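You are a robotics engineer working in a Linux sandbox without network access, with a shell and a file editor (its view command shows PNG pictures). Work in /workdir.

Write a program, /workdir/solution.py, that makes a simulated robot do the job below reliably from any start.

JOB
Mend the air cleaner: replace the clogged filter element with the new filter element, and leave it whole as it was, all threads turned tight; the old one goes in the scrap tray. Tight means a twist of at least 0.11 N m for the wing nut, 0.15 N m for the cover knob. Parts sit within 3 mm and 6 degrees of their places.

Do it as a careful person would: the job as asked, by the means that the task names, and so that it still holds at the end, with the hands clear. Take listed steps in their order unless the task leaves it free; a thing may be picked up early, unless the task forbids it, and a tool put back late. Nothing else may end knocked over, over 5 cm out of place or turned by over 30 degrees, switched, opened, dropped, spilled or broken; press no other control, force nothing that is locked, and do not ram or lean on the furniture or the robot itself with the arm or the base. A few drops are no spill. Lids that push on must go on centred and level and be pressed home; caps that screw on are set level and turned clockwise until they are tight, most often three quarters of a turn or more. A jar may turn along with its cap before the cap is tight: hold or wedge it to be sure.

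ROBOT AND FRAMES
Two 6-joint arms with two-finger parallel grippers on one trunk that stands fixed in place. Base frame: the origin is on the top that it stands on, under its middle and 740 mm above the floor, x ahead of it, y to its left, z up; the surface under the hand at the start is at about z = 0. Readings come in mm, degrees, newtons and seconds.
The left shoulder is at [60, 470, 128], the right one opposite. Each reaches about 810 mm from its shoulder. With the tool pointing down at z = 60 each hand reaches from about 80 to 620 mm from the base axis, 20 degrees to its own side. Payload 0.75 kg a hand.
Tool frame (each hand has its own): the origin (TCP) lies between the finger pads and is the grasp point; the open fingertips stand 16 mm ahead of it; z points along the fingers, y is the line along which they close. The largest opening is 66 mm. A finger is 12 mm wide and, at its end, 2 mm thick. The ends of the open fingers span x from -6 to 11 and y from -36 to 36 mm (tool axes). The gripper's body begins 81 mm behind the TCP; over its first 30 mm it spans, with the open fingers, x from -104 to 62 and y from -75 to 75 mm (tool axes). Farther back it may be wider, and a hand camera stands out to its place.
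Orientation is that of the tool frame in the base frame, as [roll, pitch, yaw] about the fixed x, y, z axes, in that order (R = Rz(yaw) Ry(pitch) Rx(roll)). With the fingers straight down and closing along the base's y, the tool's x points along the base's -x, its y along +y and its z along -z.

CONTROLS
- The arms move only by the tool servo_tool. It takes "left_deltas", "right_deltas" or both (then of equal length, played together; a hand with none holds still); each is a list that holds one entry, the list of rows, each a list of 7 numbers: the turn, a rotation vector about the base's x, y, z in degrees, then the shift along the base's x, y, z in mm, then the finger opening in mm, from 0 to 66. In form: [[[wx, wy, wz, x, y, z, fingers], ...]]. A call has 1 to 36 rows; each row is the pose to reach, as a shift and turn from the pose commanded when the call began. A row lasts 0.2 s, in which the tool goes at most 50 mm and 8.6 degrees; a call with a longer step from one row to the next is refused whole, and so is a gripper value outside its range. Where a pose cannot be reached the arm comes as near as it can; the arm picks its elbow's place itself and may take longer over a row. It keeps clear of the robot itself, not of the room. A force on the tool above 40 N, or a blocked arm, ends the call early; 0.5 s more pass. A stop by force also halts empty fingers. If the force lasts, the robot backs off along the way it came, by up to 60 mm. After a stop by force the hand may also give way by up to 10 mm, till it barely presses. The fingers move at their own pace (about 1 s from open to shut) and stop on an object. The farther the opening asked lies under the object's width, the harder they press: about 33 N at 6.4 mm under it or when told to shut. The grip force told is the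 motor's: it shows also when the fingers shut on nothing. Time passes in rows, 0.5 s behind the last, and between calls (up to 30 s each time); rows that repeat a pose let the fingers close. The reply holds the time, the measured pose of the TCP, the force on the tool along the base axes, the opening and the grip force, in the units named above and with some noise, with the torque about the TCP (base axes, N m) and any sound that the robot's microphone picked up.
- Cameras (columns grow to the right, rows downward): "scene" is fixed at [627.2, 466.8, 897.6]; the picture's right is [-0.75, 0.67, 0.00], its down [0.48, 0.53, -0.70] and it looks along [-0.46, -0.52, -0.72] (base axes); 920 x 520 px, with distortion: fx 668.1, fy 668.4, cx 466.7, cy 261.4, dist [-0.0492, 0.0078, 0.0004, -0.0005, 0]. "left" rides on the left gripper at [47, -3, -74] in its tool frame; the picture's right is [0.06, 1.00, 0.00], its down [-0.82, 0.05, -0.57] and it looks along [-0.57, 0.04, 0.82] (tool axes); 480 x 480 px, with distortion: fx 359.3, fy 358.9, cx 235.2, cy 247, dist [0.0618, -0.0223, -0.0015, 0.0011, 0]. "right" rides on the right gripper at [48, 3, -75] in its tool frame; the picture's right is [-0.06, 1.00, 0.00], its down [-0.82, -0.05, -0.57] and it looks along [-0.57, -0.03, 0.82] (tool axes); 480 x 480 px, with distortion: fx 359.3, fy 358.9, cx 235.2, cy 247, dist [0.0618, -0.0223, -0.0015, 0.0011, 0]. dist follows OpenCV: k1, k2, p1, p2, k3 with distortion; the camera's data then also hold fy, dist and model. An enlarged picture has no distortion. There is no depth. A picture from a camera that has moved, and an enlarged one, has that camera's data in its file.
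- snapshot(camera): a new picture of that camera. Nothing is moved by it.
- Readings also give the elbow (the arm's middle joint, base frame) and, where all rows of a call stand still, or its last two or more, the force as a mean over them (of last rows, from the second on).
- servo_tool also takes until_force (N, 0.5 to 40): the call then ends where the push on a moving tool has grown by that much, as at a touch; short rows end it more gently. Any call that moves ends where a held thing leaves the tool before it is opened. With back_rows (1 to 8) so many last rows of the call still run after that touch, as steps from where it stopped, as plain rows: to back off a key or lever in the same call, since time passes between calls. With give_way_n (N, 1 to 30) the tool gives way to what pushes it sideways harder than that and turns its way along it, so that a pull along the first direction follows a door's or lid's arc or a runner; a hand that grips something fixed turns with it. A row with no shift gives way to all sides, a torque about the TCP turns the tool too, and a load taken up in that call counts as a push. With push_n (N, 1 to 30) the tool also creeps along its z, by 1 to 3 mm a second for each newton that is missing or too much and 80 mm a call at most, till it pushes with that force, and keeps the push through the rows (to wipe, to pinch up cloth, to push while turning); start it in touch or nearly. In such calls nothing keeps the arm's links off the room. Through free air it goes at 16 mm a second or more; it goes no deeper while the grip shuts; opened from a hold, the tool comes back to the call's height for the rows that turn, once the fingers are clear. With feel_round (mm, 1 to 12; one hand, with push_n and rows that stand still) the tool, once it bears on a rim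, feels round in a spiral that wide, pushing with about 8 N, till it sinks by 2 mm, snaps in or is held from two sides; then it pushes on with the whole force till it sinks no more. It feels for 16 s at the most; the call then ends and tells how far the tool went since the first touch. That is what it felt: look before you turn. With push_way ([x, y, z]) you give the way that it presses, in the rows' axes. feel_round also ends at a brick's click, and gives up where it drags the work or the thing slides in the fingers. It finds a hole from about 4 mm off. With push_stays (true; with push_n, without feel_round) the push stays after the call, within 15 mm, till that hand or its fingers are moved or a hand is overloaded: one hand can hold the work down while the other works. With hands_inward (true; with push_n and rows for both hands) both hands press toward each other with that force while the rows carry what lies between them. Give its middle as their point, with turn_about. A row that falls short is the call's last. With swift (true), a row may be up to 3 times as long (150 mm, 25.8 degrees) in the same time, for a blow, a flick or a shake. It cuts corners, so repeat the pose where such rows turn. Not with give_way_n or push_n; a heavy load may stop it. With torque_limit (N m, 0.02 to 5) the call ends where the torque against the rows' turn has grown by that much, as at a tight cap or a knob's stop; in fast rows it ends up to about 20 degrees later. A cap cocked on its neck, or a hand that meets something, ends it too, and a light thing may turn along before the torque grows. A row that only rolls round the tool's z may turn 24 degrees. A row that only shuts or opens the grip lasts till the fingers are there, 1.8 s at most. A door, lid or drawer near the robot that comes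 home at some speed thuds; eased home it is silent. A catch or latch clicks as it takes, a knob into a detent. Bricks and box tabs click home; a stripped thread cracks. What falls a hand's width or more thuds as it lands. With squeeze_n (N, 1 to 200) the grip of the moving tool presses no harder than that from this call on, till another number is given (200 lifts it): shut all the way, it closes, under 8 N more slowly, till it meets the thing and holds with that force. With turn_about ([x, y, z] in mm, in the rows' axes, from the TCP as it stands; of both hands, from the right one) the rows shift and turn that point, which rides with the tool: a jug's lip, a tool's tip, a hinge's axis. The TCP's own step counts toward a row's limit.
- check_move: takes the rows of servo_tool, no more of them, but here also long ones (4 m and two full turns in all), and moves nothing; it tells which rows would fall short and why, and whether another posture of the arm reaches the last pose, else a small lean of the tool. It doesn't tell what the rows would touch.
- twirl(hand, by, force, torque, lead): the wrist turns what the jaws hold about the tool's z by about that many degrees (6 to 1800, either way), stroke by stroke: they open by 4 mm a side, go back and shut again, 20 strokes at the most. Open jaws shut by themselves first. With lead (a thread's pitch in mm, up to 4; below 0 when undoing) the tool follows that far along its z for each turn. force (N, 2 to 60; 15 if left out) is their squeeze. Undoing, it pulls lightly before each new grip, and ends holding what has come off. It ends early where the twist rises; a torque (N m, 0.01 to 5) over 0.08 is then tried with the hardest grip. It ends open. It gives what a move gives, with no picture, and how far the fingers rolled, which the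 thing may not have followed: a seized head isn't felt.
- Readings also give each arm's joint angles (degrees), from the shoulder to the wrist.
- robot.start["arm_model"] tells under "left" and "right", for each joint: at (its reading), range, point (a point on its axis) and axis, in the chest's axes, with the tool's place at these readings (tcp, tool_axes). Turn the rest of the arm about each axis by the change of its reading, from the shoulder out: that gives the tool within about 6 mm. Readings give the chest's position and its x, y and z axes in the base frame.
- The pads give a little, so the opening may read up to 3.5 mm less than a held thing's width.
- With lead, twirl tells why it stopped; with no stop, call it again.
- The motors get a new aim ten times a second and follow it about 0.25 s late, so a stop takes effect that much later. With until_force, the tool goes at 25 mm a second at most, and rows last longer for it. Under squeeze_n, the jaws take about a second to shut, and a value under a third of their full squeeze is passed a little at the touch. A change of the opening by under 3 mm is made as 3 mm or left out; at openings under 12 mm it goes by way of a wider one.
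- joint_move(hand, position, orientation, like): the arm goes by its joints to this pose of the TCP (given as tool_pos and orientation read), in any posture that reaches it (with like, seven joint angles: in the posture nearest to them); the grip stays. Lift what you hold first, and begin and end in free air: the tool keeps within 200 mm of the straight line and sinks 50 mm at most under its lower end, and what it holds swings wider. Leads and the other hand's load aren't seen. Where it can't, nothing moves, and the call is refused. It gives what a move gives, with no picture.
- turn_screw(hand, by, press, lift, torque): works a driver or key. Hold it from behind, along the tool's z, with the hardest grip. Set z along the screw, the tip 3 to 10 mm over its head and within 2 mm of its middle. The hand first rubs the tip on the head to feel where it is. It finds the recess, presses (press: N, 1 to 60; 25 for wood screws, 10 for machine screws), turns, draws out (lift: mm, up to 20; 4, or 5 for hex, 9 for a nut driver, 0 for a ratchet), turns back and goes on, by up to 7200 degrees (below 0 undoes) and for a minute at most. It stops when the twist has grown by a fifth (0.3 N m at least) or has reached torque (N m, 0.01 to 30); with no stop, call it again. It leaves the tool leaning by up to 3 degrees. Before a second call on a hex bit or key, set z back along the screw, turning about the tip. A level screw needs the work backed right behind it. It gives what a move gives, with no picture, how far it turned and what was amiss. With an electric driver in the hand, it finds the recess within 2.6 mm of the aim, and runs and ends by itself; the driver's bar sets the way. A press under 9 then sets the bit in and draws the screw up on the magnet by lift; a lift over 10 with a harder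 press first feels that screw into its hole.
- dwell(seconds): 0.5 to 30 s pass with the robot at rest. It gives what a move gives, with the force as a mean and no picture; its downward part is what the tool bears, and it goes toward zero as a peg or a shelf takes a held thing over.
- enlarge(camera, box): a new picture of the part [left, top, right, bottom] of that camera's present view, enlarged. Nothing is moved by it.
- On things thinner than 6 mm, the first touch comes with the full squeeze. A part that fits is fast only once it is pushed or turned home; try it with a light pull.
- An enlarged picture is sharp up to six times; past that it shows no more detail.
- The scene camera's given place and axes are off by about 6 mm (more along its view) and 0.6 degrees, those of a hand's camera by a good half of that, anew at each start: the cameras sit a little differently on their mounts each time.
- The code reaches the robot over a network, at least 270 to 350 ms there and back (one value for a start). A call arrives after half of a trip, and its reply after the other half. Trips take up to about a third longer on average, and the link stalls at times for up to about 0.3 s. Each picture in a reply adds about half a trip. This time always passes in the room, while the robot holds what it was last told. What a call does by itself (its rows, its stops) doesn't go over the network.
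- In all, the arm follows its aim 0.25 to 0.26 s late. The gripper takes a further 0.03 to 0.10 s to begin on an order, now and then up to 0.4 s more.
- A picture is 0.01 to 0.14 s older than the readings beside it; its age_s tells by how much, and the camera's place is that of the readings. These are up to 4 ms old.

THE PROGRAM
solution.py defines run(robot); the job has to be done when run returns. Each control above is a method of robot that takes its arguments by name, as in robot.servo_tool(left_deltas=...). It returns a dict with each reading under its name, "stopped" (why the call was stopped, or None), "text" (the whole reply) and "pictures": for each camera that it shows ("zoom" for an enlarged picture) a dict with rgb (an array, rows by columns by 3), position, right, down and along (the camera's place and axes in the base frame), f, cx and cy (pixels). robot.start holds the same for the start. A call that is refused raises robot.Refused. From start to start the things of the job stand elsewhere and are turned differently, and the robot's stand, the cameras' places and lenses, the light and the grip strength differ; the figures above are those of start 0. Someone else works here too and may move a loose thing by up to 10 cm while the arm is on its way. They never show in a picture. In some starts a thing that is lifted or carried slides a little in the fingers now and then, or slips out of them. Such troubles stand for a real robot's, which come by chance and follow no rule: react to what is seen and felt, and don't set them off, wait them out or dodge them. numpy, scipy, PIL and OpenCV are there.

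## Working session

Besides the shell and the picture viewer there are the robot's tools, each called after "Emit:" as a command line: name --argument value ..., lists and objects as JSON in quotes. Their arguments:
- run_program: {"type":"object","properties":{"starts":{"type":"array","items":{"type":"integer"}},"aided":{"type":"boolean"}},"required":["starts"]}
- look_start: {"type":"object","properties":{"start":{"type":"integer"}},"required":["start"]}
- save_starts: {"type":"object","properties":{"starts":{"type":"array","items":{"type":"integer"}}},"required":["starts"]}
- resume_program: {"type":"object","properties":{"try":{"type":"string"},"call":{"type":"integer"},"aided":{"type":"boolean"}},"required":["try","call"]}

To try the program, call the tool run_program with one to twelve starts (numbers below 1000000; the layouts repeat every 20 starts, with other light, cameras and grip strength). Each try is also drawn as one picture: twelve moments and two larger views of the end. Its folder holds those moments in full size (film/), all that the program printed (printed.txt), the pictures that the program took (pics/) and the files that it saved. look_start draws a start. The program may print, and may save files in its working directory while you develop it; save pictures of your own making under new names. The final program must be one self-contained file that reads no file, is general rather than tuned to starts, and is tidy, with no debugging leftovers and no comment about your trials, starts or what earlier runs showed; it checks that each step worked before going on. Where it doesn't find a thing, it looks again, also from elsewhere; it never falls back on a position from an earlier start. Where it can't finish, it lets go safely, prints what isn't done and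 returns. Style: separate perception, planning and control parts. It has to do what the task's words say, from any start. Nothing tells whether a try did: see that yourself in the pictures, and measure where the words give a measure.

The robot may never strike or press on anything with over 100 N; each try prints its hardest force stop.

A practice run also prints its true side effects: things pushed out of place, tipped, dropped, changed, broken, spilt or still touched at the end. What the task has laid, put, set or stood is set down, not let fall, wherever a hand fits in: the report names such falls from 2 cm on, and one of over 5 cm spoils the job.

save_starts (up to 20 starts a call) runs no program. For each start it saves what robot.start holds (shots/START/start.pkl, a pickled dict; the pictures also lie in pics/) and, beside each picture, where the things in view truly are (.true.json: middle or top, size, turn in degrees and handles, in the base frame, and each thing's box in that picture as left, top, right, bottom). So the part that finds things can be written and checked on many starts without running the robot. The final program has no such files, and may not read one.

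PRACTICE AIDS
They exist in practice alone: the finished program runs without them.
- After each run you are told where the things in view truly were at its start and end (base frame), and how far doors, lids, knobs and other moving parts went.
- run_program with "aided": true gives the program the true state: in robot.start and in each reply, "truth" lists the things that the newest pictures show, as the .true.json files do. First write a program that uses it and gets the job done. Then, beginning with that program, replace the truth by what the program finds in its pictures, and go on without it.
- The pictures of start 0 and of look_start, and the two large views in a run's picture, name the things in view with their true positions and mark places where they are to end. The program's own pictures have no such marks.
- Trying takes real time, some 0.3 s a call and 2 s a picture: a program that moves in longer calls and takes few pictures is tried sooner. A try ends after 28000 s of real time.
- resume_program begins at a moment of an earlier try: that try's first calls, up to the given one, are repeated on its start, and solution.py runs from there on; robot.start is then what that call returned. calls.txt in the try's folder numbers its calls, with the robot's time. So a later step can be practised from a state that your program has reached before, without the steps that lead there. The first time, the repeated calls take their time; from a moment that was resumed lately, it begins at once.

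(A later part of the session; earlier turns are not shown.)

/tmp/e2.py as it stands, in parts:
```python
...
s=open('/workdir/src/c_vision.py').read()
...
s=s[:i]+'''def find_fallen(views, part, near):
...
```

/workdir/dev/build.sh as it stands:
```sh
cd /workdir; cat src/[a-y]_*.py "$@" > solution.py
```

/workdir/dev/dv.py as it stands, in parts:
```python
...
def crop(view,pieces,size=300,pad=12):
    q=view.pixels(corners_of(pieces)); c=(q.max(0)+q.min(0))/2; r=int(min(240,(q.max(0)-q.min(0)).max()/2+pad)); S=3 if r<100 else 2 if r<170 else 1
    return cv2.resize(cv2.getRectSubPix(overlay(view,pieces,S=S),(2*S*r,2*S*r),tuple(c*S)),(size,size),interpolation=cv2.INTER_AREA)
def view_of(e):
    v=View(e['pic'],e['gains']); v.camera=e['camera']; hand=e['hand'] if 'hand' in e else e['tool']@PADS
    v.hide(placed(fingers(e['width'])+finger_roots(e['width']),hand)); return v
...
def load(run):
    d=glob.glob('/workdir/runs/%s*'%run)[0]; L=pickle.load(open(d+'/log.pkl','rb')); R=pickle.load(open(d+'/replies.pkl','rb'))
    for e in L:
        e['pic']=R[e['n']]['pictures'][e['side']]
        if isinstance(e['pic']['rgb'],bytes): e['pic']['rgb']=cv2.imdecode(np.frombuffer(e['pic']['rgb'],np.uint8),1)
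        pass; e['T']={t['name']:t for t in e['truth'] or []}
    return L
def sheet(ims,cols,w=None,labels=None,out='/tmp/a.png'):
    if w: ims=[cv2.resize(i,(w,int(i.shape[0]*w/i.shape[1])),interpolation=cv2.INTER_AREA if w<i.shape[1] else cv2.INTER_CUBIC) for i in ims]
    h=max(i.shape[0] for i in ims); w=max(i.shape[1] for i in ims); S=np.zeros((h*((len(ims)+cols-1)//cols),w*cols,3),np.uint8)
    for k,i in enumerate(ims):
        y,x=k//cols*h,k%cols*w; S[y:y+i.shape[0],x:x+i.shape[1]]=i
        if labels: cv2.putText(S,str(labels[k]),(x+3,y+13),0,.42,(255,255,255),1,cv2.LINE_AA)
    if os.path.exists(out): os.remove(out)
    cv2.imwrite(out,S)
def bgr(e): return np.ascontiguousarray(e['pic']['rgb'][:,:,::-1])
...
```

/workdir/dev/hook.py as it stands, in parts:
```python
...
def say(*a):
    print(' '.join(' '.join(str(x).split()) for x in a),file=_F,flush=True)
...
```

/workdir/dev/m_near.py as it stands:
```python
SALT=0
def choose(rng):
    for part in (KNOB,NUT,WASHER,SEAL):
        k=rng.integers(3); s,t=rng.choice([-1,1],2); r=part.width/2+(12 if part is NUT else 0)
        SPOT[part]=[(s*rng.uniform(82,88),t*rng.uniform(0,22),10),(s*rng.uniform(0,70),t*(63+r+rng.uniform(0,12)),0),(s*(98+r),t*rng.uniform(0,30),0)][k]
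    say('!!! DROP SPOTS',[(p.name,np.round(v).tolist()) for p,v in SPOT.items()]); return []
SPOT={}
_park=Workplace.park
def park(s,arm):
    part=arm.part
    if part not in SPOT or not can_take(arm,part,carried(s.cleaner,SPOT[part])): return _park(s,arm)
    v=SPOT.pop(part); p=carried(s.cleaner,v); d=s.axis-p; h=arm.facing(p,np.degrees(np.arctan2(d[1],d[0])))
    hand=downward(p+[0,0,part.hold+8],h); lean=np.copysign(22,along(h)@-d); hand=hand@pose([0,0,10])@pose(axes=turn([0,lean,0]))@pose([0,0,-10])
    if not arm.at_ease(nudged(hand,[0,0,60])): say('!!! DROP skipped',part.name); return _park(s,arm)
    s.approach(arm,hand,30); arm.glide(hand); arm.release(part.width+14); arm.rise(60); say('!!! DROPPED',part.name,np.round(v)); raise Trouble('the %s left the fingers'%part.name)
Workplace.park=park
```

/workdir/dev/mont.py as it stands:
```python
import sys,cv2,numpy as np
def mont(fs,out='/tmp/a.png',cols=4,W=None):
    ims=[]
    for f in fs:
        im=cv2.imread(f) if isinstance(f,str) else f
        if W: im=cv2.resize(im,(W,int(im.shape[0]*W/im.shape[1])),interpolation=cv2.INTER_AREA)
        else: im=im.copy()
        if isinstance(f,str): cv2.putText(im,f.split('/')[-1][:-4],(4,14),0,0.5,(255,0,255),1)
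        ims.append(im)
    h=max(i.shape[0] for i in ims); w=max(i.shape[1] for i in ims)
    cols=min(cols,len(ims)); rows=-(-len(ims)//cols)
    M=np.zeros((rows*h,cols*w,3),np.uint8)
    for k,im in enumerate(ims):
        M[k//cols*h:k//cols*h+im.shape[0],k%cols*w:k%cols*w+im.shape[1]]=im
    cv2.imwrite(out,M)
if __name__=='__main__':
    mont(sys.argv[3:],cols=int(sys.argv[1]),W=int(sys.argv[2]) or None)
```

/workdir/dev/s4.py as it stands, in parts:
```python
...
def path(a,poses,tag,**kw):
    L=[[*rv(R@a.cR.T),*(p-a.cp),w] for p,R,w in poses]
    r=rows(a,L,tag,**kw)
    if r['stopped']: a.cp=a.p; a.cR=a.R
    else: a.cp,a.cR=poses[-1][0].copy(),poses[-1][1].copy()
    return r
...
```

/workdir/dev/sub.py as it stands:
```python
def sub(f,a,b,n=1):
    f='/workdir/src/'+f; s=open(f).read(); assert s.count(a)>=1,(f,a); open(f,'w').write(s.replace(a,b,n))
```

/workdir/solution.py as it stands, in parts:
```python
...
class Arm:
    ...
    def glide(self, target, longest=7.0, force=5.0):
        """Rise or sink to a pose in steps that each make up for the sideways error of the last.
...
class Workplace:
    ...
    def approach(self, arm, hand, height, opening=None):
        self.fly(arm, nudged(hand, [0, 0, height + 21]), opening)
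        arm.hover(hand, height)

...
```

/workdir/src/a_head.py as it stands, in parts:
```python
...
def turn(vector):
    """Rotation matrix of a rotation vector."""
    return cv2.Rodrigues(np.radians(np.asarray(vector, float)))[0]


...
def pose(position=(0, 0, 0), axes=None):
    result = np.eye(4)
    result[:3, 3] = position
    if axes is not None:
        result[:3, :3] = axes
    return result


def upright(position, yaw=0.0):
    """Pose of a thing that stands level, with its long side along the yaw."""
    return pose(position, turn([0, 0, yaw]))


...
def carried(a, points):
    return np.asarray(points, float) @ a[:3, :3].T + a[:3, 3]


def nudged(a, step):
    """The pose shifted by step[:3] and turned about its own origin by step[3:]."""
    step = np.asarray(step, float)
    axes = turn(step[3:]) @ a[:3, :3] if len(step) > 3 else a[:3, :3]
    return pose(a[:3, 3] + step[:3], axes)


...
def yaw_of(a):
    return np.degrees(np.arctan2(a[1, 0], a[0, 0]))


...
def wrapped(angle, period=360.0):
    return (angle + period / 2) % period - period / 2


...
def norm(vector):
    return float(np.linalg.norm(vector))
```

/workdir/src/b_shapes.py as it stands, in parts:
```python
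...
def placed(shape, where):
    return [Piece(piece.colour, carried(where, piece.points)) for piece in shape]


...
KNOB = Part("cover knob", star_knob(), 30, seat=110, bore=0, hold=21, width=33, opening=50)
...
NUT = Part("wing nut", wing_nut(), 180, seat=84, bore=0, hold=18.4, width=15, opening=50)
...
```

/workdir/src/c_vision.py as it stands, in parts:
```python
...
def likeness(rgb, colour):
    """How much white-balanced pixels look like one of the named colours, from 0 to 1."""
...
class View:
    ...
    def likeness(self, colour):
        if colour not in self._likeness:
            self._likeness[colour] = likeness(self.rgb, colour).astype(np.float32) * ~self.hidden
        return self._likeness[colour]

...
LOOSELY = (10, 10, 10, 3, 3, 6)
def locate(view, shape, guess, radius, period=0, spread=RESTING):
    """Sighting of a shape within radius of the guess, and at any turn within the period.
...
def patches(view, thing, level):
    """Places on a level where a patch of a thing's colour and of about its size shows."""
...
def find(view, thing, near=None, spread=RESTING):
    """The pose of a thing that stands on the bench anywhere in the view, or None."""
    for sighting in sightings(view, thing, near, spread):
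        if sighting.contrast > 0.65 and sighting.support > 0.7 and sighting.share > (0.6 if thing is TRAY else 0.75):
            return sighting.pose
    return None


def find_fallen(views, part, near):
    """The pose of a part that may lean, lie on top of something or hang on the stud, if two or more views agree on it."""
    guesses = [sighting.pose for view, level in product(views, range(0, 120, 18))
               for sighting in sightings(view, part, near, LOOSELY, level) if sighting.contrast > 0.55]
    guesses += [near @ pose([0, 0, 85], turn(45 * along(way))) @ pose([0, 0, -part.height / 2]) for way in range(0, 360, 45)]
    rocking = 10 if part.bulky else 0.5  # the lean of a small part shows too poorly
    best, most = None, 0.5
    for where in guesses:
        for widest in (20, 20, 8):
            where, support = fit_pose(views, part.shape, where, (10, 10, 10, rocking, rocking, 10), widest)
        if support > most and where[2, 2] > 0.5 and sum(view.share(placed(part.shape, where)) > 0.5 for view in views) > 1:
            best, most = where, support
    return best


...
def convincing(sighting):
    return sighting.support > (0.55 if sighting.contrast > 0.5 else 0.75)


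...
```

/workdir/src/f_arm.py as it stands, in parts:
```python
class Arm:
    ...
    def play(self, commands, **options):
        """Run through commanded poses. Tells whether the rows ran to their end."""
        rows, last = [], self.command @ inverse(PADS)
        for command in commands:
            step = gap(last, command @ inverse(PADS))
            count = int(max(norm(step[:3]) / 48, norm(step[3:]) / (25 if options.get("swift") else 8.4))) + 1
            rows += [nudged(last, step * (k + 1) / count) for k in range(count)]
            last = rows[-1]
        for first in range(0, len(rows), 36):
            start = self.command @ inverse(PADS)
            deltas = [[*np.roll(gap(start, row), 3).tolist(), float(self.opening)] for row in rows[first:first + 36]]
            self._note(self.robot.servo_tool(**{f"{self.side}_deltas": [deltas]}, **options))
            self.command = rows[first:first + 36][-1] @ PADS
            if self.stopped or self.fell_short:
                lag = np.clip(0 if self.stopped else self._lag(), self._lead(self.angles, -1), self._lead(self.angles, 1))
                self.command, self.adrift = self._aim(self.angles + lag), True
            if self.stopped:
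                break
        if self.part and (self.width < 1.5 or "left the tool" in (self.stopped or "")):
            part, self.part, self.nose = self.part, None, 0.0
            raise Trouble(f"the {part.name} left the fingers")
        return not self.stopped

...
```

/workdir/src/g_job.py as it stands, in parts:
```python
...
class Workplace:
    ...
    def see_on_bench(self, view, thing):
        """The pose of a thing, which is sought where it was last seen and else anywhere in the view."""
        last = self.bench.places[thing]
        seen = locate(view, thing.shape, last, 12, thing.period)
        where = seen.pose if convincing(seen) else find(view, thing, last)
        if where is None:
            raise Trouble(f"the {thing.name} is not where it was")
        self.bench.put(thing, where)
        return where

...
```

```bash
cd /workdir; cat > dev/t_conv.py <<'E'
import glob,re,numpy as np,collections
rows=[]
for f in glob.glob('/workdir/runs/0[3-5][0-9]_*/dev.txt'):
    if int(f.split('/')[3][:3])<36: continue
    for l in open(f):
        m=re.match(r'SEE (.*?) (\w+)<(\w+) c([\d.]+) s([\d.]+) v([\d.]+) .*moved \[(.*?)\] (?:ERR \[(.*?)\])?',l)
        if m and m[2] in('see_on_bench','see_held','sight_on_stud','see_sleeve','calibrate'):
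            e=np.array(m[8].split(),float) if m[8] else None
            rows.append((m[1],m[2],m[3],float(m[4]),float(m[5]),e,f.split('/')[3]))
print(len(rows))
for r in rows:
    if .38<r[4]<=.55 and r[3]>.5: print(r[:5],None if r[5] is None else np.round(r[5],1),r[6])
E
python dev/t_conv.py | cut -c1-170 | awk '{k=$0} {print}' | head -70
```

```text
9878
('cover', 'sight_on_stud', 'seek_on_stud', 0.56, 0.41) [ 16.2   7.3 -18.1] 044_start9
('cover', 'sight_on_stud', 'seek_on_stud', 0.58, 0.44) [ 13.4   6.9 -12.2] 044_start9
('clogged filter element', 'see_on_bench', 'pick', 0.76, 0.52) [-8.4  7.   1.5] 042_start4
('cover knob', 'see_on_bench', 'pick', 0.72, 0.51) [-1.4  2.1 -0.9] 050_start442
('cover knob', 'see_on_bench', 'pick', 0.7, 0.52) [-1.1  1.6 -0.4] 050_start442
('cover knob', 'see_on_bench', 'pick', 0.69, 0.5) [-1.1  1.8 -0.9] 050_start442
('clogged filter element', 'sight_on_stud', 'seek_on_stud', 0.8, 0.4) [-1.4  2.9 -0.8] 042_start6
('clogged filter element', 'see_on_bench', 'pick', 0.8, 0.52) [ 3.5 11.3 15.5] 042_start6
('cover', 'see_on_bench', 'pick', 0.79, 0.51) [-2.1 -2.6 -2.2] 044_start13
('wing nut', 'sight_on_stud', 'see_on_stud', 0.52, 0.5) [ 0.2  1.3 -1. ] 036_start6
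('wing nut', 'sight_on_stud', 'see_on_stud', 0.55, 0.54) [0.4 1.4 0.4] 036_start6
('wing nut', 'sight_on_stud', 'see_on_stud', 0.57, 0.52) [0.3 1.3 0.3] 036_start6
('wing nut', 'sight_on_stud', 'see_on_stud', 0.55, 0.5) [ 0.5  1.1 -0.5] 036_start6
('clogged filter element', 'sight_on_stud', 'seek_on_stud', 0.67, 0.46) [  8.6  -5.1 -17.7] 044_start6
('cover', 'sight_on_stud', 'seek_on_stud', 0.79, 0.51) [-1.2  5.1 -4.2] 043_start0
('cover', 'sight_on_stud', 'seek_on_stud', 0.79, 0.51) [-1.2  5.1 -4.2] 043_start0
('cover', 'sight_on_stud', 'seek_on_stud', 0.87, 0.47) [-0.7  2.9 -1.8] 043_start0
('cover', 'sight_on_stud', 'seek_on_stud', 0.91, 0.5) [-0.3  1.5 -0.1] 043_start0
('cover', 'sight_on_stud', 'seek_on_stud', 0.77, 0.39) [-2.4  1.  -0.8] 043_start0
('cover', 'sight_on_stud', 'seek_on_stud', 0.77, 0.39) [-2.4  1.  -0.8] 043_start0
('cover', 'sight_on_stud', 'seek_on_stud', 0.8, 0.41) [-2.7  0.8  0.4] 043_start0
('cover', 'sight_on_stud', 'seek_on_stud', 0.81, 0.45) [-3.3  0.9  1.8] 043_start0
('clogged filter element', 'sight_on_stud', 'seek_on_stud', 0.64, 0.49) [ -5.9   2.4 -11.9] 043_start0
('clogged filter element', 'sight_on_stud', 'seek_on_stud', 0.64, 0.49) [-4.8  0.4 -8. ] 043_start0
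('clogged filter element', 'sight_on_stud', 'seek_on_stud', 0.68, 0.45) [-3.5 -1.7 -3.6] 043_start0
('clogged filter element', 'sight_on_stud', 'seek_on_stud', 0.68, 0.41) [-2.4 -1.2  0.9] 043_start0
('cover', 'sight_on_stud', 'seek_on_stud', 0.76, 0.51) [ 2.7  1.5 -1.3] 039_start211
('cover', 'sight_on_stud', 'seek_on_stud', 0.76, 0.51) [ 2.7  1.5 -1.3] 039_start211
('cover', 'sight_on_stud', 'seek_on_stud', 0.85, 0.4) [-0.4  0.6  0.5] 039_start211
('cover', 'sight_on_stud', 'seek_on_stud', 0.87, 0.39) [-0.2  0.1  1.4] 039_start211
('cover', 'sight_on_stud', 'seek_on_stud', 0.77, 0.5) [ 2.7  1.1 -0.9] 039_start211
('cover', 'sight_on_stud', 'seek_on_stud', 0.77, 0.5) [ 2.7  1.1 -0.9] 039_start211
('cover', 'sight_on_stud', 'seek_on_stud', 0.82, 0.55) [ 2.4 -0.1  0.7] 039_start211
('cover', 'sight_on_stud', 'seek_on_stud', 0.76, 0.48) [ 2.6  1.2 -1.1] 039_start211
('cover', 'sight_on_stud', 'seek_on_stud', 0.76, 0.48) [ 2.6  1.2 -1.1] 039_start211
('cover', 'sight_on_stud', 'seek_on_stud', 0.85, 0.4) [-0.5  0.4  0.5] 039_start211
('cover', 'sight_on_stud', 'seek_on_stud', 0.76, 0.5) [ 2.4  1.4 -0.9] 039_start211
('cover', 'sight_on_stud', 'seek_on_stud', 0.76, 0.5) [ 2.4  1.4 -0.9] 039_start211
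('cover', 'sight_on_stud', 'seek_on_stud', 0.82, 0.55) [2.2 0.1 0.8] 039_start211
('cover', 'sight_on_stud', 'seek_on_stud', 0.75, 0.5) [ 2.6  1.8 -1.3] 039_start211
('cover', 'sight_on_stud', 'seek_on_stud', 0.75, 0.5) [ 2.6  1.8 -1.3] 039_start211
('cover', 'sight_on_stud', 'seek_on_stud', 0.84, 0.4) [-0.5  0.8  0.4] 039_start211
('cover', 'sight_on_stud', 'seek_on_stud', 0.76, 0.5) [ 2.5  1.7 -1.3] 039_start211
('cover', 'sight_on_stud', 'seek_on_stud', 0.76, 0.5) [ 2.5  1.7 -1.3] 039_start211
('cover', 'sight_on_stud', 'seek_on_stud', 0.81, 0.55) [2.3 0.7 0.1] 039_start211
('cover', 'sight_on_stud', 'seek_on_stud', 0.87, 0.41) [-0.5  0.4  1.3] 039_start211
('cover', 'sight_on_stud', 'seek_on_stud', 0.76, 0.47) [ 2.5  1.3 -1.2] 039_start211
('cover', 'sight_on_stud', 'seek_on_stud', 0.76, 0.47) [ 2.5  1.3 -1.2] 039_start211
('cover', 'sight_on_stud', 'seek_on_stud', 0.84, 0.39) [-0.7  0.4  0.1] 039_start211
('cover', 'sight_on_stud', 'seek_on_stud', 0.88, 0.42) [-0.5 -0.1  1.8] 039_start211
('cover', 'sight_on_stud', 'seek_on_stud', 0.74, 0.44) [ 0.7 -0.5  1.2] 039_start211
('clogged filter element', 'see_on_bench', 'pick', 0.59, 0.45) [1.2 5.2 1.7] 039_start206
('wide washer', 'see_on_bench', 'pick', 0.81, 0.49) [-5.2 -3.2  3.6] 049_start420
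('cover', 'sight_on_stud', 'seek_on_stud', 0.78, 0.4) [-1.   2.4 -2.1] 044_start0
('cover', 'sight_on_stud', 'seek_on_stud', 0.78, 0.4) [-1.   2.4 -2.1] 044_start0
('cover', 'sight_on_stud', 'seek_on_stud', 0.82, 0.51) [ 2.2  0.8 -0.4] 044_start0
('cover', 'sight_on_stud', 'seek_on_stud', 0.88, 0.48) [ 1.4 -1.   2.1] 044_start0
('cover', 'sight_on_stud', 'seek_on_stud', 0.74, 0.45) [ 0.8 -0.7  1.4] 044_start0
('clogged filter element', 'sight_on_stud', 'seek_on_stud', 0.67, 0.42) [-2.4  2.2 -4.5] 044_start0
('cover', 'sight_on_stud', 'seek_on_stud', 0.93, 0.55) [-0.  -0.3  0.4] 043_start18
('cover', 'sight_on_stud', 'seek_on_stud', 0.93, 0.55) [-0.  -0.3  0.4] 043_start18
('clogged filter element', 'sight_on_stud', 'seek_on_stud', 0.74, 0.44) [-0.5  2.3  0.4] 043_start18
('cover', 'see_held', 'set_down', 0.85, 0.43) [ 1.4 -0.5 -3.5] 042_start18
('cover', 'see_held', 'set_down', 0.85, 0.4) [ 1.2  0.2 -2.6] 042_start18
('clogged filter element', 'sight_on_stud', 'seek_on_stud', 0.78, 0.47) [ 0.1  1.7 -0.1] 042_start18
('clogged filter element', 'sight_on_stud', 'seek_on_stud', 0.61, 0.41) [ -6.4   6.2 -13.5] 045_start15
('cover', 'sight_on_stud', 'seek_on_stud', 0.95, 0.54) [-1.  -0.8  4.4] 042_start11
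('cover', 'sight_on_stud', 'seek_on_stud', 0.75, 0.42) [ 0.7  4.5 -3.9] 042_start11
('cover', 'sight_on_stud', 'seek_on_stud', 0.67, 0.47) [ 2.1  6.2 -9.2] 042_start11
```

```bash
cd /workdir; cat > /tmp/v.py <<'E'
import sys; sys.path.insert(0,'/workdir/dev')
from dv import *
ims=[];lab=[]
for run,ns in (('050_start442',[(235,265)]),('050_start438',[(1359,1372)])):
    L=load(run)
    for a,b in ns:
        for e in L:
            if a<=e['n']<=b and 'pick' in e['by']:
                v=view_of(e); s=[x for x in e['seen'] if x[0]=='cover knob'][0]
                ims.append(crop(v,placed(KNOB.shape,s[2]),320,40)); lab.append('%s %d'%(run[-3:],e['n']))
L=load('050_start421')
k=0
for e in L:
    if e['n']>500 and 'views_around' in e['by'] and 'wing nut' in e['T']:
        v=view_of(e); t=e['T']['wing nut']; c=carried(e['frame'],t['centre'])
        ims.append(crop(v,placed(NUT.shape,upright(c-[0,0,8.65],t['yaw']+yaw_of(e['frame']))),320,25)); lab.append('421 %d'%e['n']); k+=1
        if k==1: print(t)
        if k>=4: break
sheet(ims,4,labels=lab)
E
python /tmp/v.py
```

```text
{'name': 'wing nut', 'centre': [235.0, -40.0, 21.0], 'size': [38.0, 16.0, 18.0], 'yaw': -129.0, 'tilt': 0, 'foot_top_z': [12.0, 30.0]}
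```

View /tmp/a.png

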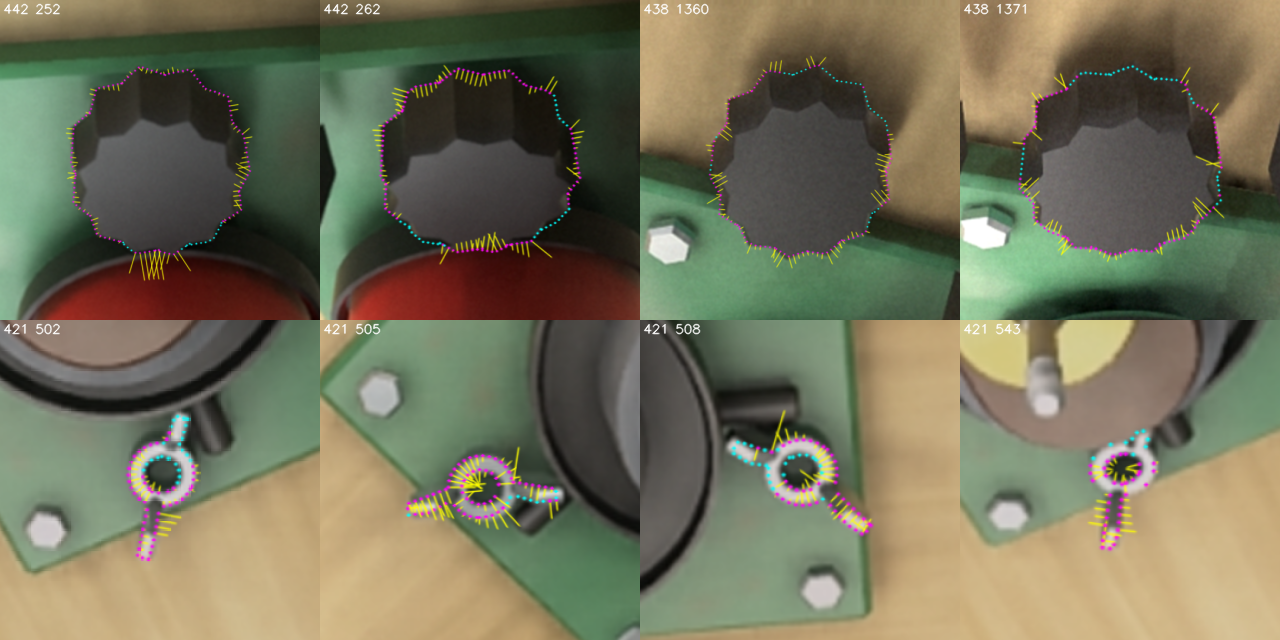

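```bash
cd /workdir; ls runs | cut -c1-3 | uniq -c | tail -22 | tr '\n' ' '
```

```text
      2 029       4 030       3 031       3 032       8 033       6 034       8 035       8 036       8 037      12 038      12 039       8 040       3 041       6 042       8 043       5 044       2 045       6 046       4 047      12 048       4 049       4 050 
```

```bash
cd /workdir; for d in runs/0[2-5][0-9]_*; do f=$d/dev.txt; [ -f $f ] || continue; if ! grep -q "DROP PLAN" $f; then n=$(grep -c "left the fingers" $f); if [ $n -gt 0 ]; then echo "$(basename $d) $(grep -E '^(DONE|FAILED)' $f | cut -c1-60) :: $(grep 'TROUBLE.*left the fingers' $f | sed -E 's/.*TROUBLE play<//; s/ left the fingers//' | cut -c1-70 | tr '\n' '|')"; fi; fi; done; echo; for r in $(ls runs | cut -c1-3 | uniq | tail -26); do n=0; ok=0; for d in runs/${r}_*; do f=$d/dev.txt; [ -f $f ] || continue; grep -q "DROP PLAN" $f && continue; n=$((n+1)); grep -q ^DONE $f && ok=$((ok+1)); done; [ $n -gt 0 ] && echo -n "$r:$ok/$n "; done
```

```text
027_start0 FAILED no recovery :: play<_free_step<rise the wide washer|
030_start0 FAILED the new filter element left the fingers :: play<glide<lift_off the clogged filter element|play<glide<lift_off the new filter element|play<glide<lift_off the new filter element|
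033_start8 FAILED the new filter element is not in its place :: play<rise<pick the new filter element|play<glide<lift_off the new filter element|
039_start114 DONE 1874.0 :: play<rise<pick the clogged filter element|
039_start206 FAILED the clogged filter element is nowhere to be seen :: play<travel<fly the clogged filter element|
039_start211 FAILED the cover is nowhere to be seen :: play<travel<fly the cover|
040_start0 FAILED the hand was stopped while it turned the wing nut :: play<travel<fly the wing nut|
040_start1  :: play<travel<fly the cover knob|
040_start17 FAILED the clogged filter element left the fingers :: play<travel<fly the wide washer|play<travel<fly the wide washer|play<travel<fly the wide washer|play<travel<fly the sealing washer|play<travel<fly the sealing washer|play<glide<lift_off the clogged filter element|
040_start2  :: play<travel<fly the sealing washer|play<travel<fly the clogged filter element|
040_start3 FAILED the hand was stopped while it turned the wing nut :: play<travel<fly the wing nut|
040_start5  :: play<travel<fly the cover knob|
040_start6  :: play<travel<fly the cover|play<travel<fly the wing nut|
040_start7  :: play<travel<fly the cover|play<travel<fly the wing nut|play<travel<fly the wide washer|
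042_start0 FAILED the cover is not in its place :: play<glide<lift_off the cover|play<travel<fly the cover|
042_start11 DONE 1309.7 :: play<travel<fly the cover|play<travel<fly the wide washer|play<travel<fly the sealing washer|play<travel<fly the clogged filter element|
042_start13 FAILED the cover is nowhere to be seen :: play<travel<fly the cover|
042_start18 DONE 1309.6 :: play<travel<fly the cover|play<travel<fly the wide washer|play<travel<fly the sealing washer|play<travel<fly the clogged filter element|
042_start4 DONE 1324.2 :: play<travel<fly the cover|play<travel<fly the wide washer|play<travel<fly the sealing washer|play<travel<fly the clogged filter element|
042_start6 FAILED the clogged filter element is not where it was :: play<travel<fly the cover|play<travel<fly the wide washer|play<travel<fly the sealing washer|play<travel<fly the clogged filter element|
043_start0 FAILED the fingers are not around the clogged filter element :: play<travel<fly the cover|play<travel<fly the wide washer|play<travel<fly the sealing washer|play<travel<fly the clogged filter element|
043_start13 FAILED the fingers ran into something at the cover :: play<travel<fly the cover|
043_start15 FAILED the clogged filter element is nowhere to be seen :: play<travel<fly the cover|play<travel<fly the wide washer|play<travel<fly the sealing washer|play<travel<fly the clogged filter element|
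043_start16 FAILED the cover is nowhere to be seen :: play<travel<fly the cover|play<travel<fly the cover|
043_start18 DONE 1315.9 :: play<travel<fly the cover|play<travel<fly the wide washer|play<travel<fly the sealing washer|play<glide<lift_off the clogged filter element|play<travel<fly the clogged filter element|
043_start2 FAILED the wide washer is nowhere to be seen :: play<travel<fly the cover|play<travel<fly the wide washer|
043_start6 FAILED the clogged filter element is not where it was :: play<travel<fly the cover|play<travel<fly the wide washer|play<travel<fly the sealing washer|play<travel<fly the clogged filter element|
043_start9 FAILED the fingers ran into something at the cover :: play<travel<fly the cover|
044_start0 DONE 1241.2 :: play<travel<fly the cover|play<travel<fly the wide washer|play<travel<fly the sealing washer|play<travel<fly the clogged filter element|
044_start13 FAILED the cover is not where it was :: play<travel<fly the cover|
044_start15 FAILED the clogged filter element is nowhere to be seen :: play<travel<fly the cover|play<travel<fly the wide washer|play<travel<fly the sealing washer|play<travel<fly the clogged filter element|
044_start6 DONE 1231.2 :: play<travel<fly the cover|play<travel<fly the wide washer|play<travel<fly the sealing washer|play<travel<fly the clogged filter element|
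044_start9 DONE 1184.1 :: play<travel<fly the cover|play<travel<fly the wide washer|play<travel<fly the sealing washer|play<travel<fly the clogged filter element|
045_start13 FAILED the sealing washer is nowhere to be seen :: play<travel<fly the cover|play<travel<fly the wide washer|play<travel<fly the sealing washer|
045_start15 FAILED the left hand is far off its way :: play<travel<fly the cover|play<travel<fly the wide washer|play<travel<fly the sealing washer|play<travel<fly the clogged filter element|
046_start1 FAILED the cover is nowhere to be seen :: play<travel<fly the cover|
046_start14 FAILED the cover is nowhere to be seen :: play<travel<fly the cover|
046_start16 FAILED neither hand can take the cover as it lies :: play<travel<fly the cover|
046_start6 FAILED the cover is nowhere to be seen :: play<travel<fly the cover|
046_start7 FAILED the cover is nowhere to be seen :: play<travel<fly the cover|
046_start9 FAILED the fingers are not around the cover :: play<travel<fly the cover|
048_start404 DONE 1768.0 :: play<glide<lift_off the clogged filter element|
048_start407 FAILED the wide washer is not where it was :: play<travel<fly the wide washer|play<travel<fly the wide washer|

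025:0/4 026:0/3 027:1/4 028:0/3 029:0/2 030:2/4 031:0/3 032:0/3 033:4/8 034:5/6 035:4/8 036:8/8 037:8/8 038:11/12 039:10/12 040:0/8 042:3/6 043:1/8 044:3/5 045:0/2 046:0/6 048:11/12 
```

```bash
cd /workdir; cp -r src old/src_050; cat > /tmp/v.py <<'E'
import sys,time; sys.path.insert(0,'/workdir/dev')
from dv import *
L=load('050_start421'); B=pickle.load(open('/workdir/runs/050_start421/bench.pkl','rb'))
es=[e for e in L if e['n']>500 and 'views_around' in e['by'] and 'wing nut' in e['T']]
print([(e['n'],e['by']) for e in es[:12]])
ims=[]
for e in es[:9]:
    v=view_of(e); t=e['T']['wing nut']; c=carried(e['frame'],t['centre'])-[0,0,9]
    t0=time.time(); s=locate(v,NUT.shape,nudged(B['cleaner'],[0,0,10]),110,180,LOOSELY)
    s2=locate(v,NUT.shape,pose(c),10,180,LOOSELY)
    print(e['n'],s.pose[:3,3]-c,np.round(s[1:],2),'| near',s2.pose[:3,3]-c,np.round(s2[1:],2),'%.1fs'%(time.time()-t0),[np.round(p-c) for p in patches(v,NUT,18) if norm(p-c)<40])
    ims.append(cv2.cvtColor((v.likeness('grey')*255).astype(np.uint8),cv2.COLOR_GRAY2BGR))
sheet([bgr(e) for e in es[:3]]+ims[:3],3,w=400)
E
python /tmp/v.py
```

```text
[(502, 'view_from<view_of<views_around'), (505, 'view_from<view_of<views_around'), (508, 'view_from<view_of<views_around'), (543, 'view_from<view_of<views_around'), (546, 'view_from<view_of<views_around'), (549, 'view_from<view_of<views_around'), (552, 'view_from<view_of<views_around'), (555, 'view_from<view_of<views_around'), (558, 'view_from<view_of<views_around'), (567, 'view_from<view_of<views_around'), (570, 'view_from<view_of<views_around'), (573, 'view_from<view_of<views_around')]
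502 [-14.89 -80.02  -2.  ] [0.29 0.   0.  ] | near [ 0.03  1.49 -3.85] [0.51 0.63 1.  ] 0.3s [array([29., -2.,  6.])]
505 [-1.1  -0.5   0.65] [0.69 0.82 1.  ] | near [-0.75 -0.8   1.78] [0.69 0.81 1.  ] 0.3s [array([34., -1.,  6.])]
508 [ -23.4  -142.81   -3.09] [0.43 0.35 1.  ] | near [ 0.37 -1.14 -2.06] [0.46 0.63 1.  ] 0.3s [array([26.,  2.,  6.])]
543 [-37.7  -25.75  -1.14] [0.45 0.3  1.  ] | near [-0.02  1.69 -2.05] [0.57 0.66 1.  ] 0.3s [array([28., -5.,  6.])]
546 [-2.03  2.25 -2.64] [0.7  0.87 1.  ] | near [-1.71  1.48 -1.42] [0.72 0.92 1.  ] 0.3s [array([33., -4.,  6.])]
549 [ 0.54  0.25 -2.89] [0.53 0.81 0.79] | near [ 0.18  0.05 -2.03] [0.52 0.8  0.79] 0.3s [array([25., -1.,  6.])]
552 [-14.89 -80.02  -2.  ] [0.3 0.  0. ] | near [-0.05  1.58 -3.82] [0.53 0.67 1.  ] 0.3s [array([28., -2.,  6.])]
555 [-1.36 -0.38 -0.25] [0.68 0.84 1.  ] | near [-0.81 -0.8   1.37] [0.67 0.81 1.  ] 0.3s [array([34., -1.,  6.])]
558 [ -24.29 -141.97   -2.23] [0.41 0.32 1.  ] | near [-0.29 -0.98 -1.3 ] [0.46 0.67 1.  ] 0.3s [array([25.,  3.,  6.])]
```

View /tmp/a.png

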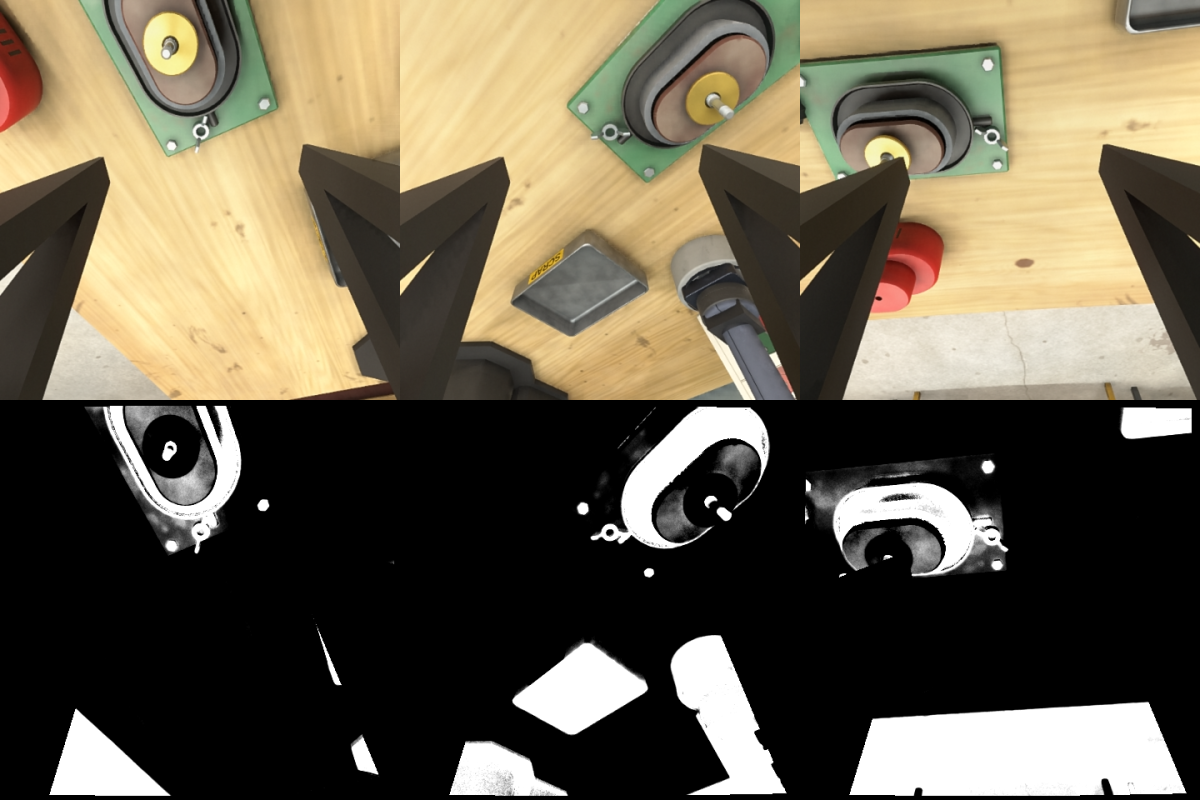

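```bash
cd /workdir; cat > /tmp/e.py <<'E'
import sys; sys.path.insert(0,'/workdir/dev')
from sub import sub
sub('c_vision.py','''    guesses += [near @ pose([0, 0, 85], turn(45''','''    guesses += [locate(view, part.shape, nudged(near, [0, 0, 10]), 110, part.period, LOOSELY).pose for view in views]
    guesses += [near @ pose([0, 0, 85], turn(45''')
sub('g_job.py','''        where = seen.pose if convincing(seen) else find(view, thing, last)
''','''        as_expected = seen.contrast > 0.65 and seen.support > 0.4 and norm((seen.pose - last)[:3, 3]) < 3
        where = seen.pose if as_expected or convincing(seen) else find(view, thing, last)
''')
E
python /tmp/e.py; cat > /tmp/v.py <<'E'
import sys,time; sys.path.insert(0,'/workdir/dev')
from dv import *
L=load('050_start421'); B=pickle.load(open('/workdir/runs/050_start421/bench.pkl','rb'))
es=[e for e in L if e['n']>500 and 'views_around' in e['by'] and 'wing nut' in e['T']]
for k in range(0,len(es)-2,3):
    e=es[k]; t=e['T']['wing nut']; c=carried(e['frame'],t['centre'])-[0,0,9]
    t0=time.time(); w=find_fallen([view_of(x) for x in es[k:k+3]],NUT,B['cleaner'])
    print(e['n'],None if w is None else (w[:3,3]-c,wrapped(yaw_of(w)-t['yaw']-yaw_of(e['frame']),180)),'%.1f'%(time.time()-t0))
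E
python /tmp/v.py; grep -n "DROPPED sealing" -A110 runs/050_start438/dev.txt | grep -E "TROUBLE|RECOV|see_on_bench|grasp|set_down" | cut -c1-200 | head -20
```

```text
502 (array([-0.84, -0.77,  1.63]), np.float64(0.034139053373792194)) 7.1
543 (array([-1.15, -0.62,  1.47]), np.float64(-0.43926929285109395)) 10.7
552 (array([-1.02, -0.63,  0.98]), np.float64(0.23785747955315628)) 7.2
567 None 6.1
608 None 9.7
617 None 6.1
632 None 8.6
673 (array([-1.12, -0.7 ,  1.6 ]), np.float64(-0.3799395406147994)) 10.5
682 None 8.7
649-!!! TROUBLE park<remove<do_next_step<att the sealing washer left the fingers
714-SEE sealing washer see_on_bench<pick c0.86 s0.84 v1.00 [161.7 203.5 23.8] moved [ 1.2 1.3 0.3 -0. -0. -1.3] ERR [ 0.8 1.3 -0.2] yaw 0.0 tilt 0.6/10
724-SEE sealing washer see_on_bench<pick c0.81 s0.49 v1.00 [161.8 204.1 23.9] moved [ 0.2 0.6 0.2 -0. -0. -1.5] ERR [ 0.9 2. -0.1] yaw 0.0 tilt 0.6/10
725-!!! TROUBLE see_on_bench<pick<move_to_room<recover the sealing washer is not where it was
726-!!! RECOVERED? sealing washer True 0.0 true [-108. -26. 28.] 10
```

```bash
cd /workdir; python - <<'E'
s=open('dev/m_near.py').read()
s=s.replace("s.approach(arm,hand,30); arm.glide(hand);","s.approach(arm,hand,30)\n    if arm.fell_short: say('!!! DROP skipped',part.name); return _park(s,arm)\n    arm.glide(hand);")
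open('dev/m_near.py','w').write(s)
E
sh dev/build.sh dev/hook.py dev/slip2.py dev/m_near.py; python -c "import ast;ast.parse(open('solution.py').read())"
```

```text
(no output)
```

Emit:
run_program --starts '[421,438,442,443,445,449]' --aided true

```text
start 421: the program ran to its end; ended at 2175 s after 1432 calls; force stops 0; side effects: none; picture: runs/051_start421/film.png
truly, at the start (base frame, mm): new filter element middle [119.0, -272.0, 23.0], turned 6.0 degrees; air cleaner cover middle [220.0, -120.0, 68.0], turned 90.0 degrees; cover knob middle [220.0, -120.0, 121.0], turned 90.0 degrees; scrap top [100.0, 150.0, 4.0], turned 90.0 degrees
truly, at the end (base frame, mm): new filter element middle [220.0, -120.0, 49.0], turned 91.0 degrees; foam sleeve middle [220.0, -120.0, 43.0], turned 90.0 degrees; sealing washer middle [220.0, -119.0, 76.0], turned 87.0 degrees; wide washer middle [220.0, -120.0, 82.0], turned 149.0 degrees; air cleaner cover middle [219.0, -120.0, 68.0], turned 90.0 degrees; wing nut middle [220.0, -120.0, 93.0], turned -95.0 degrees; cover knob middle [175.0, -232.0, 14.0], turned -91.0 degrees; clogged filter element middle [258.0, 52.0, 23.0], turned 126.0 degrees; scrap top [100.0, 150.0, 4.0], turned 90.0 degrees; scrap tray middle [100.0, 150.0, 15.0], turned 90.0 degrees

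start 438: the program ran to its end; ended at 2186 s after 1543 calls; force stops 0; side effects: none; picture: runs/051_start438/film.png
truly, at the start (base frame, mm): new filter element middle [328.0, 159.0, 23.0], turned 93.0 degrees; air cleaner cover middle [180.0, 120.0, 68.0], turned -90.0 degrees; cover knob middle [180.0, 120.0, 121.0], turned -90.0 degrees; scrap top [300.0, -150.0, 4.0], turned -90.0 degrees; scrap tray middle [300.0, -150.0, 15.0], turned -90.0 degrees; leaflet middle [551.0, 183.0, 133.0], turned -90.0 degrees
truly, at the end (base frame, mm): air cleaner cover middle [180.0, 121.0, 68.0], turned -90.0 degrees; cover knob middle [180.0, 120.0, 121.0], turned -84.0 degrees; clogged filter element middle [299.0, -150.0, 27.0], turned -90.0 degrees; scrap top [300.0, -150.0, 4.0], turned -90.0 degrees; scrap tray middle [300.0, -150.0, 15.0], turned -90.0 degrees; leaflet middle [551.0, 183.0, 133.0], turned -90.0 degrees

start 442: the program ran to its end; ended at 1672 s after 1067 calls; force stops 0; side effects: none; picture: runs/051_start442/film.png
truly, at the start (base frame, mm): new filter element middle [55.0, -270.0, 23.0], turned -132.0 degrees; air cleaner cover middle [120.0, -120.0, 68.0], turned 90.0 degrees; cover knob middle [120.0, -120.0, 121.0], turned 90.0 degrees; scrap top [0.0, 150.0, 4.0], turned 90.0 degrees
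truly, at the end (base frame, mm): new filter element middle [121.0, -124.0, 84.0], turned -78.0 degrees; foam sleeve middle [125.0, -121.0, 43.0], turned 86.0 degrees; sealing washer middle [133.0, -230.0, 4.0], turned 99.0 degrees; wide washer middle [241.0, -31.0, 2.0], turned 137.0 degrees; air cleaner cover middle [289.0, -173.0, 42.0], turned 89.0 degrees; wing nut middle [241.0, -289.0, 9.0], turned -111.0 degrees; cover knob middle [174.0, -297.0, 11.0], turned -65.0 degrees; clogged filter element middle [156.0, 59.0, 23.0], turned 90.0 degrees; scrap top [0.0, 150.0, 4.0], turned 90.0 degrees; scrap tray middle [0.0, 150.0, 15.0], turned 90.0 degrees

start 443: the program ran to its end; ended at 1266 s after 814 calls; force stops 0; side effects: none; picture: runs/051_start443/film.png
truly, at the start (base frame, mm): new filter element middle [213.0, 212.0, 23.0], turned -123.0 degrees; air cleaner cover middle [180.0, 20.0, 68.0], turned -90.0 degrees; cover knob middle [180.0, 20.0, 121.0], turned -90.0 degrees; scrap top [300.0, -250.0, 4.0], turned -90.0 degrees; leaflet middle [503.0, 149.0, 133.0], turned -108.0 degrees; scrap tray middle [300.0, -250.0, 15.0], turned -90.0 degrees
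truly, at the end (base frame, mm): new filter element middle [213.0, 212.0, 23.0], turned -123.0 degrees; foam sleeve middle [180.0, 20.0, 43.0], turned -90.0 degrees; sealing washer middle [105.0, 48.0, 19.0], turned -17.0 degrees; wide washer middle [181.0, 134.0, 2.0], turned -91.0 degrees; air cleaner cover middle [335.0, 320.0, 42.0], turned -91.0 degrees; wing nut middle [99.0, 59.0, 9.0], turned -51.0 degrees; cover knob middle [115.0, 174.0, 11.0], turned 111.0 degrees; clogged filter element middle [180.0, 20.0, 49.0], turned -90.0 degrees; scrap top [300.0, -250.0, 4.0], turned -90.0 degrees; scrap tray middle [300.0, -250.0, 15.0], turned -90.0 degrees; leaflet middle [503.0, 149.0, 133.0], turned -108.0 degrees

start 445: the program ran to its end; ended at 2285 s after 1621 calls; force stops 0; side effects: none; picture: runs/051_start445/film.png
truly, at the start (base frame, mm): new filter element middle [307.0, -102.0, 23.0], turned -172.0 degrees; air cleaner cover middle [170.0, -20.0, 68.0], turned 90.0 degrees; cover knob middle [170.0, -20.0, 121.0], turned 90.0 degrees; scrap top [50.0, 250.0, 4.0], turned 90.0 degrees; scrap tray middle [50.0, 250.0, 15.0], turned 90.0 degrees
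truly, at the end (base frame, mm): air cleaner cover middle [170.0, -20.0, 68.0], turned 91.0 degrees; cover knob middle [92.0, 44.0, 11.0], turned -61.0 degrees; clogged filter element middle [333.0, 3.0, 23.0], turned 90.0 degrees; scrap top [50.0, 250.0, 4.0], turned 90.0 degrees; scrap tray middle [50.0, 250.0, 15.0], turned 90.0 degrees

start 449: the program ran to its end; ended at 1644 s after 1102 calls; force stops 0; side effects: none; picture: runs/051_start449/film.png
truly, at the start (base frame, mm): new filter element middle [299.0, 342.0, 23.0], turned -97.0 degrees; air cleaner cover middle [180.0, 20.0, 68.0], turned -90.0 degrees; cover knob middle [180.0, 20.0, 121.0], turned -90.0 degrees; scrap top [300.0, -250.0, 4.0], turned -90.0 degrees; scrap tray middle [300.0, -250.0, 15.0], turned -90.0 degrees; leaflet middle [544.0, -98.0, 133.0], turned -81.0 degrees
truly, at the end (base frame, mm): new filter element middle [180.0, 19.0, 49.0], turned -90.0 degrees; foam sleeve middle [180.0, 20.0, 43.0], turned -90.0 degrees; sealing washer middle [180.0, 21.0, 76.0], turned -88.0 degrees; wide washer middle [180.0, 19.0, 82.0], turned -90.0 degrees; air cleaner cover middle [64.0, 234.0, 42.0], turned -90.0 degrees; wing nut middle [212.0, 136.0, 9.0], turned -89.0 degrees; cover knob middle [177.0, 127.0, 13.0], turned 90.0 degrees; clogged filter element middle [306.0, -3.0, 23.0], turned -90.0 degrees; scrap top [300.0, -250.0, 4.0], turned -90.0 degrees; scrap tray middle [300.0, -250.0, 15.0], turned -90.0 degrees
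```

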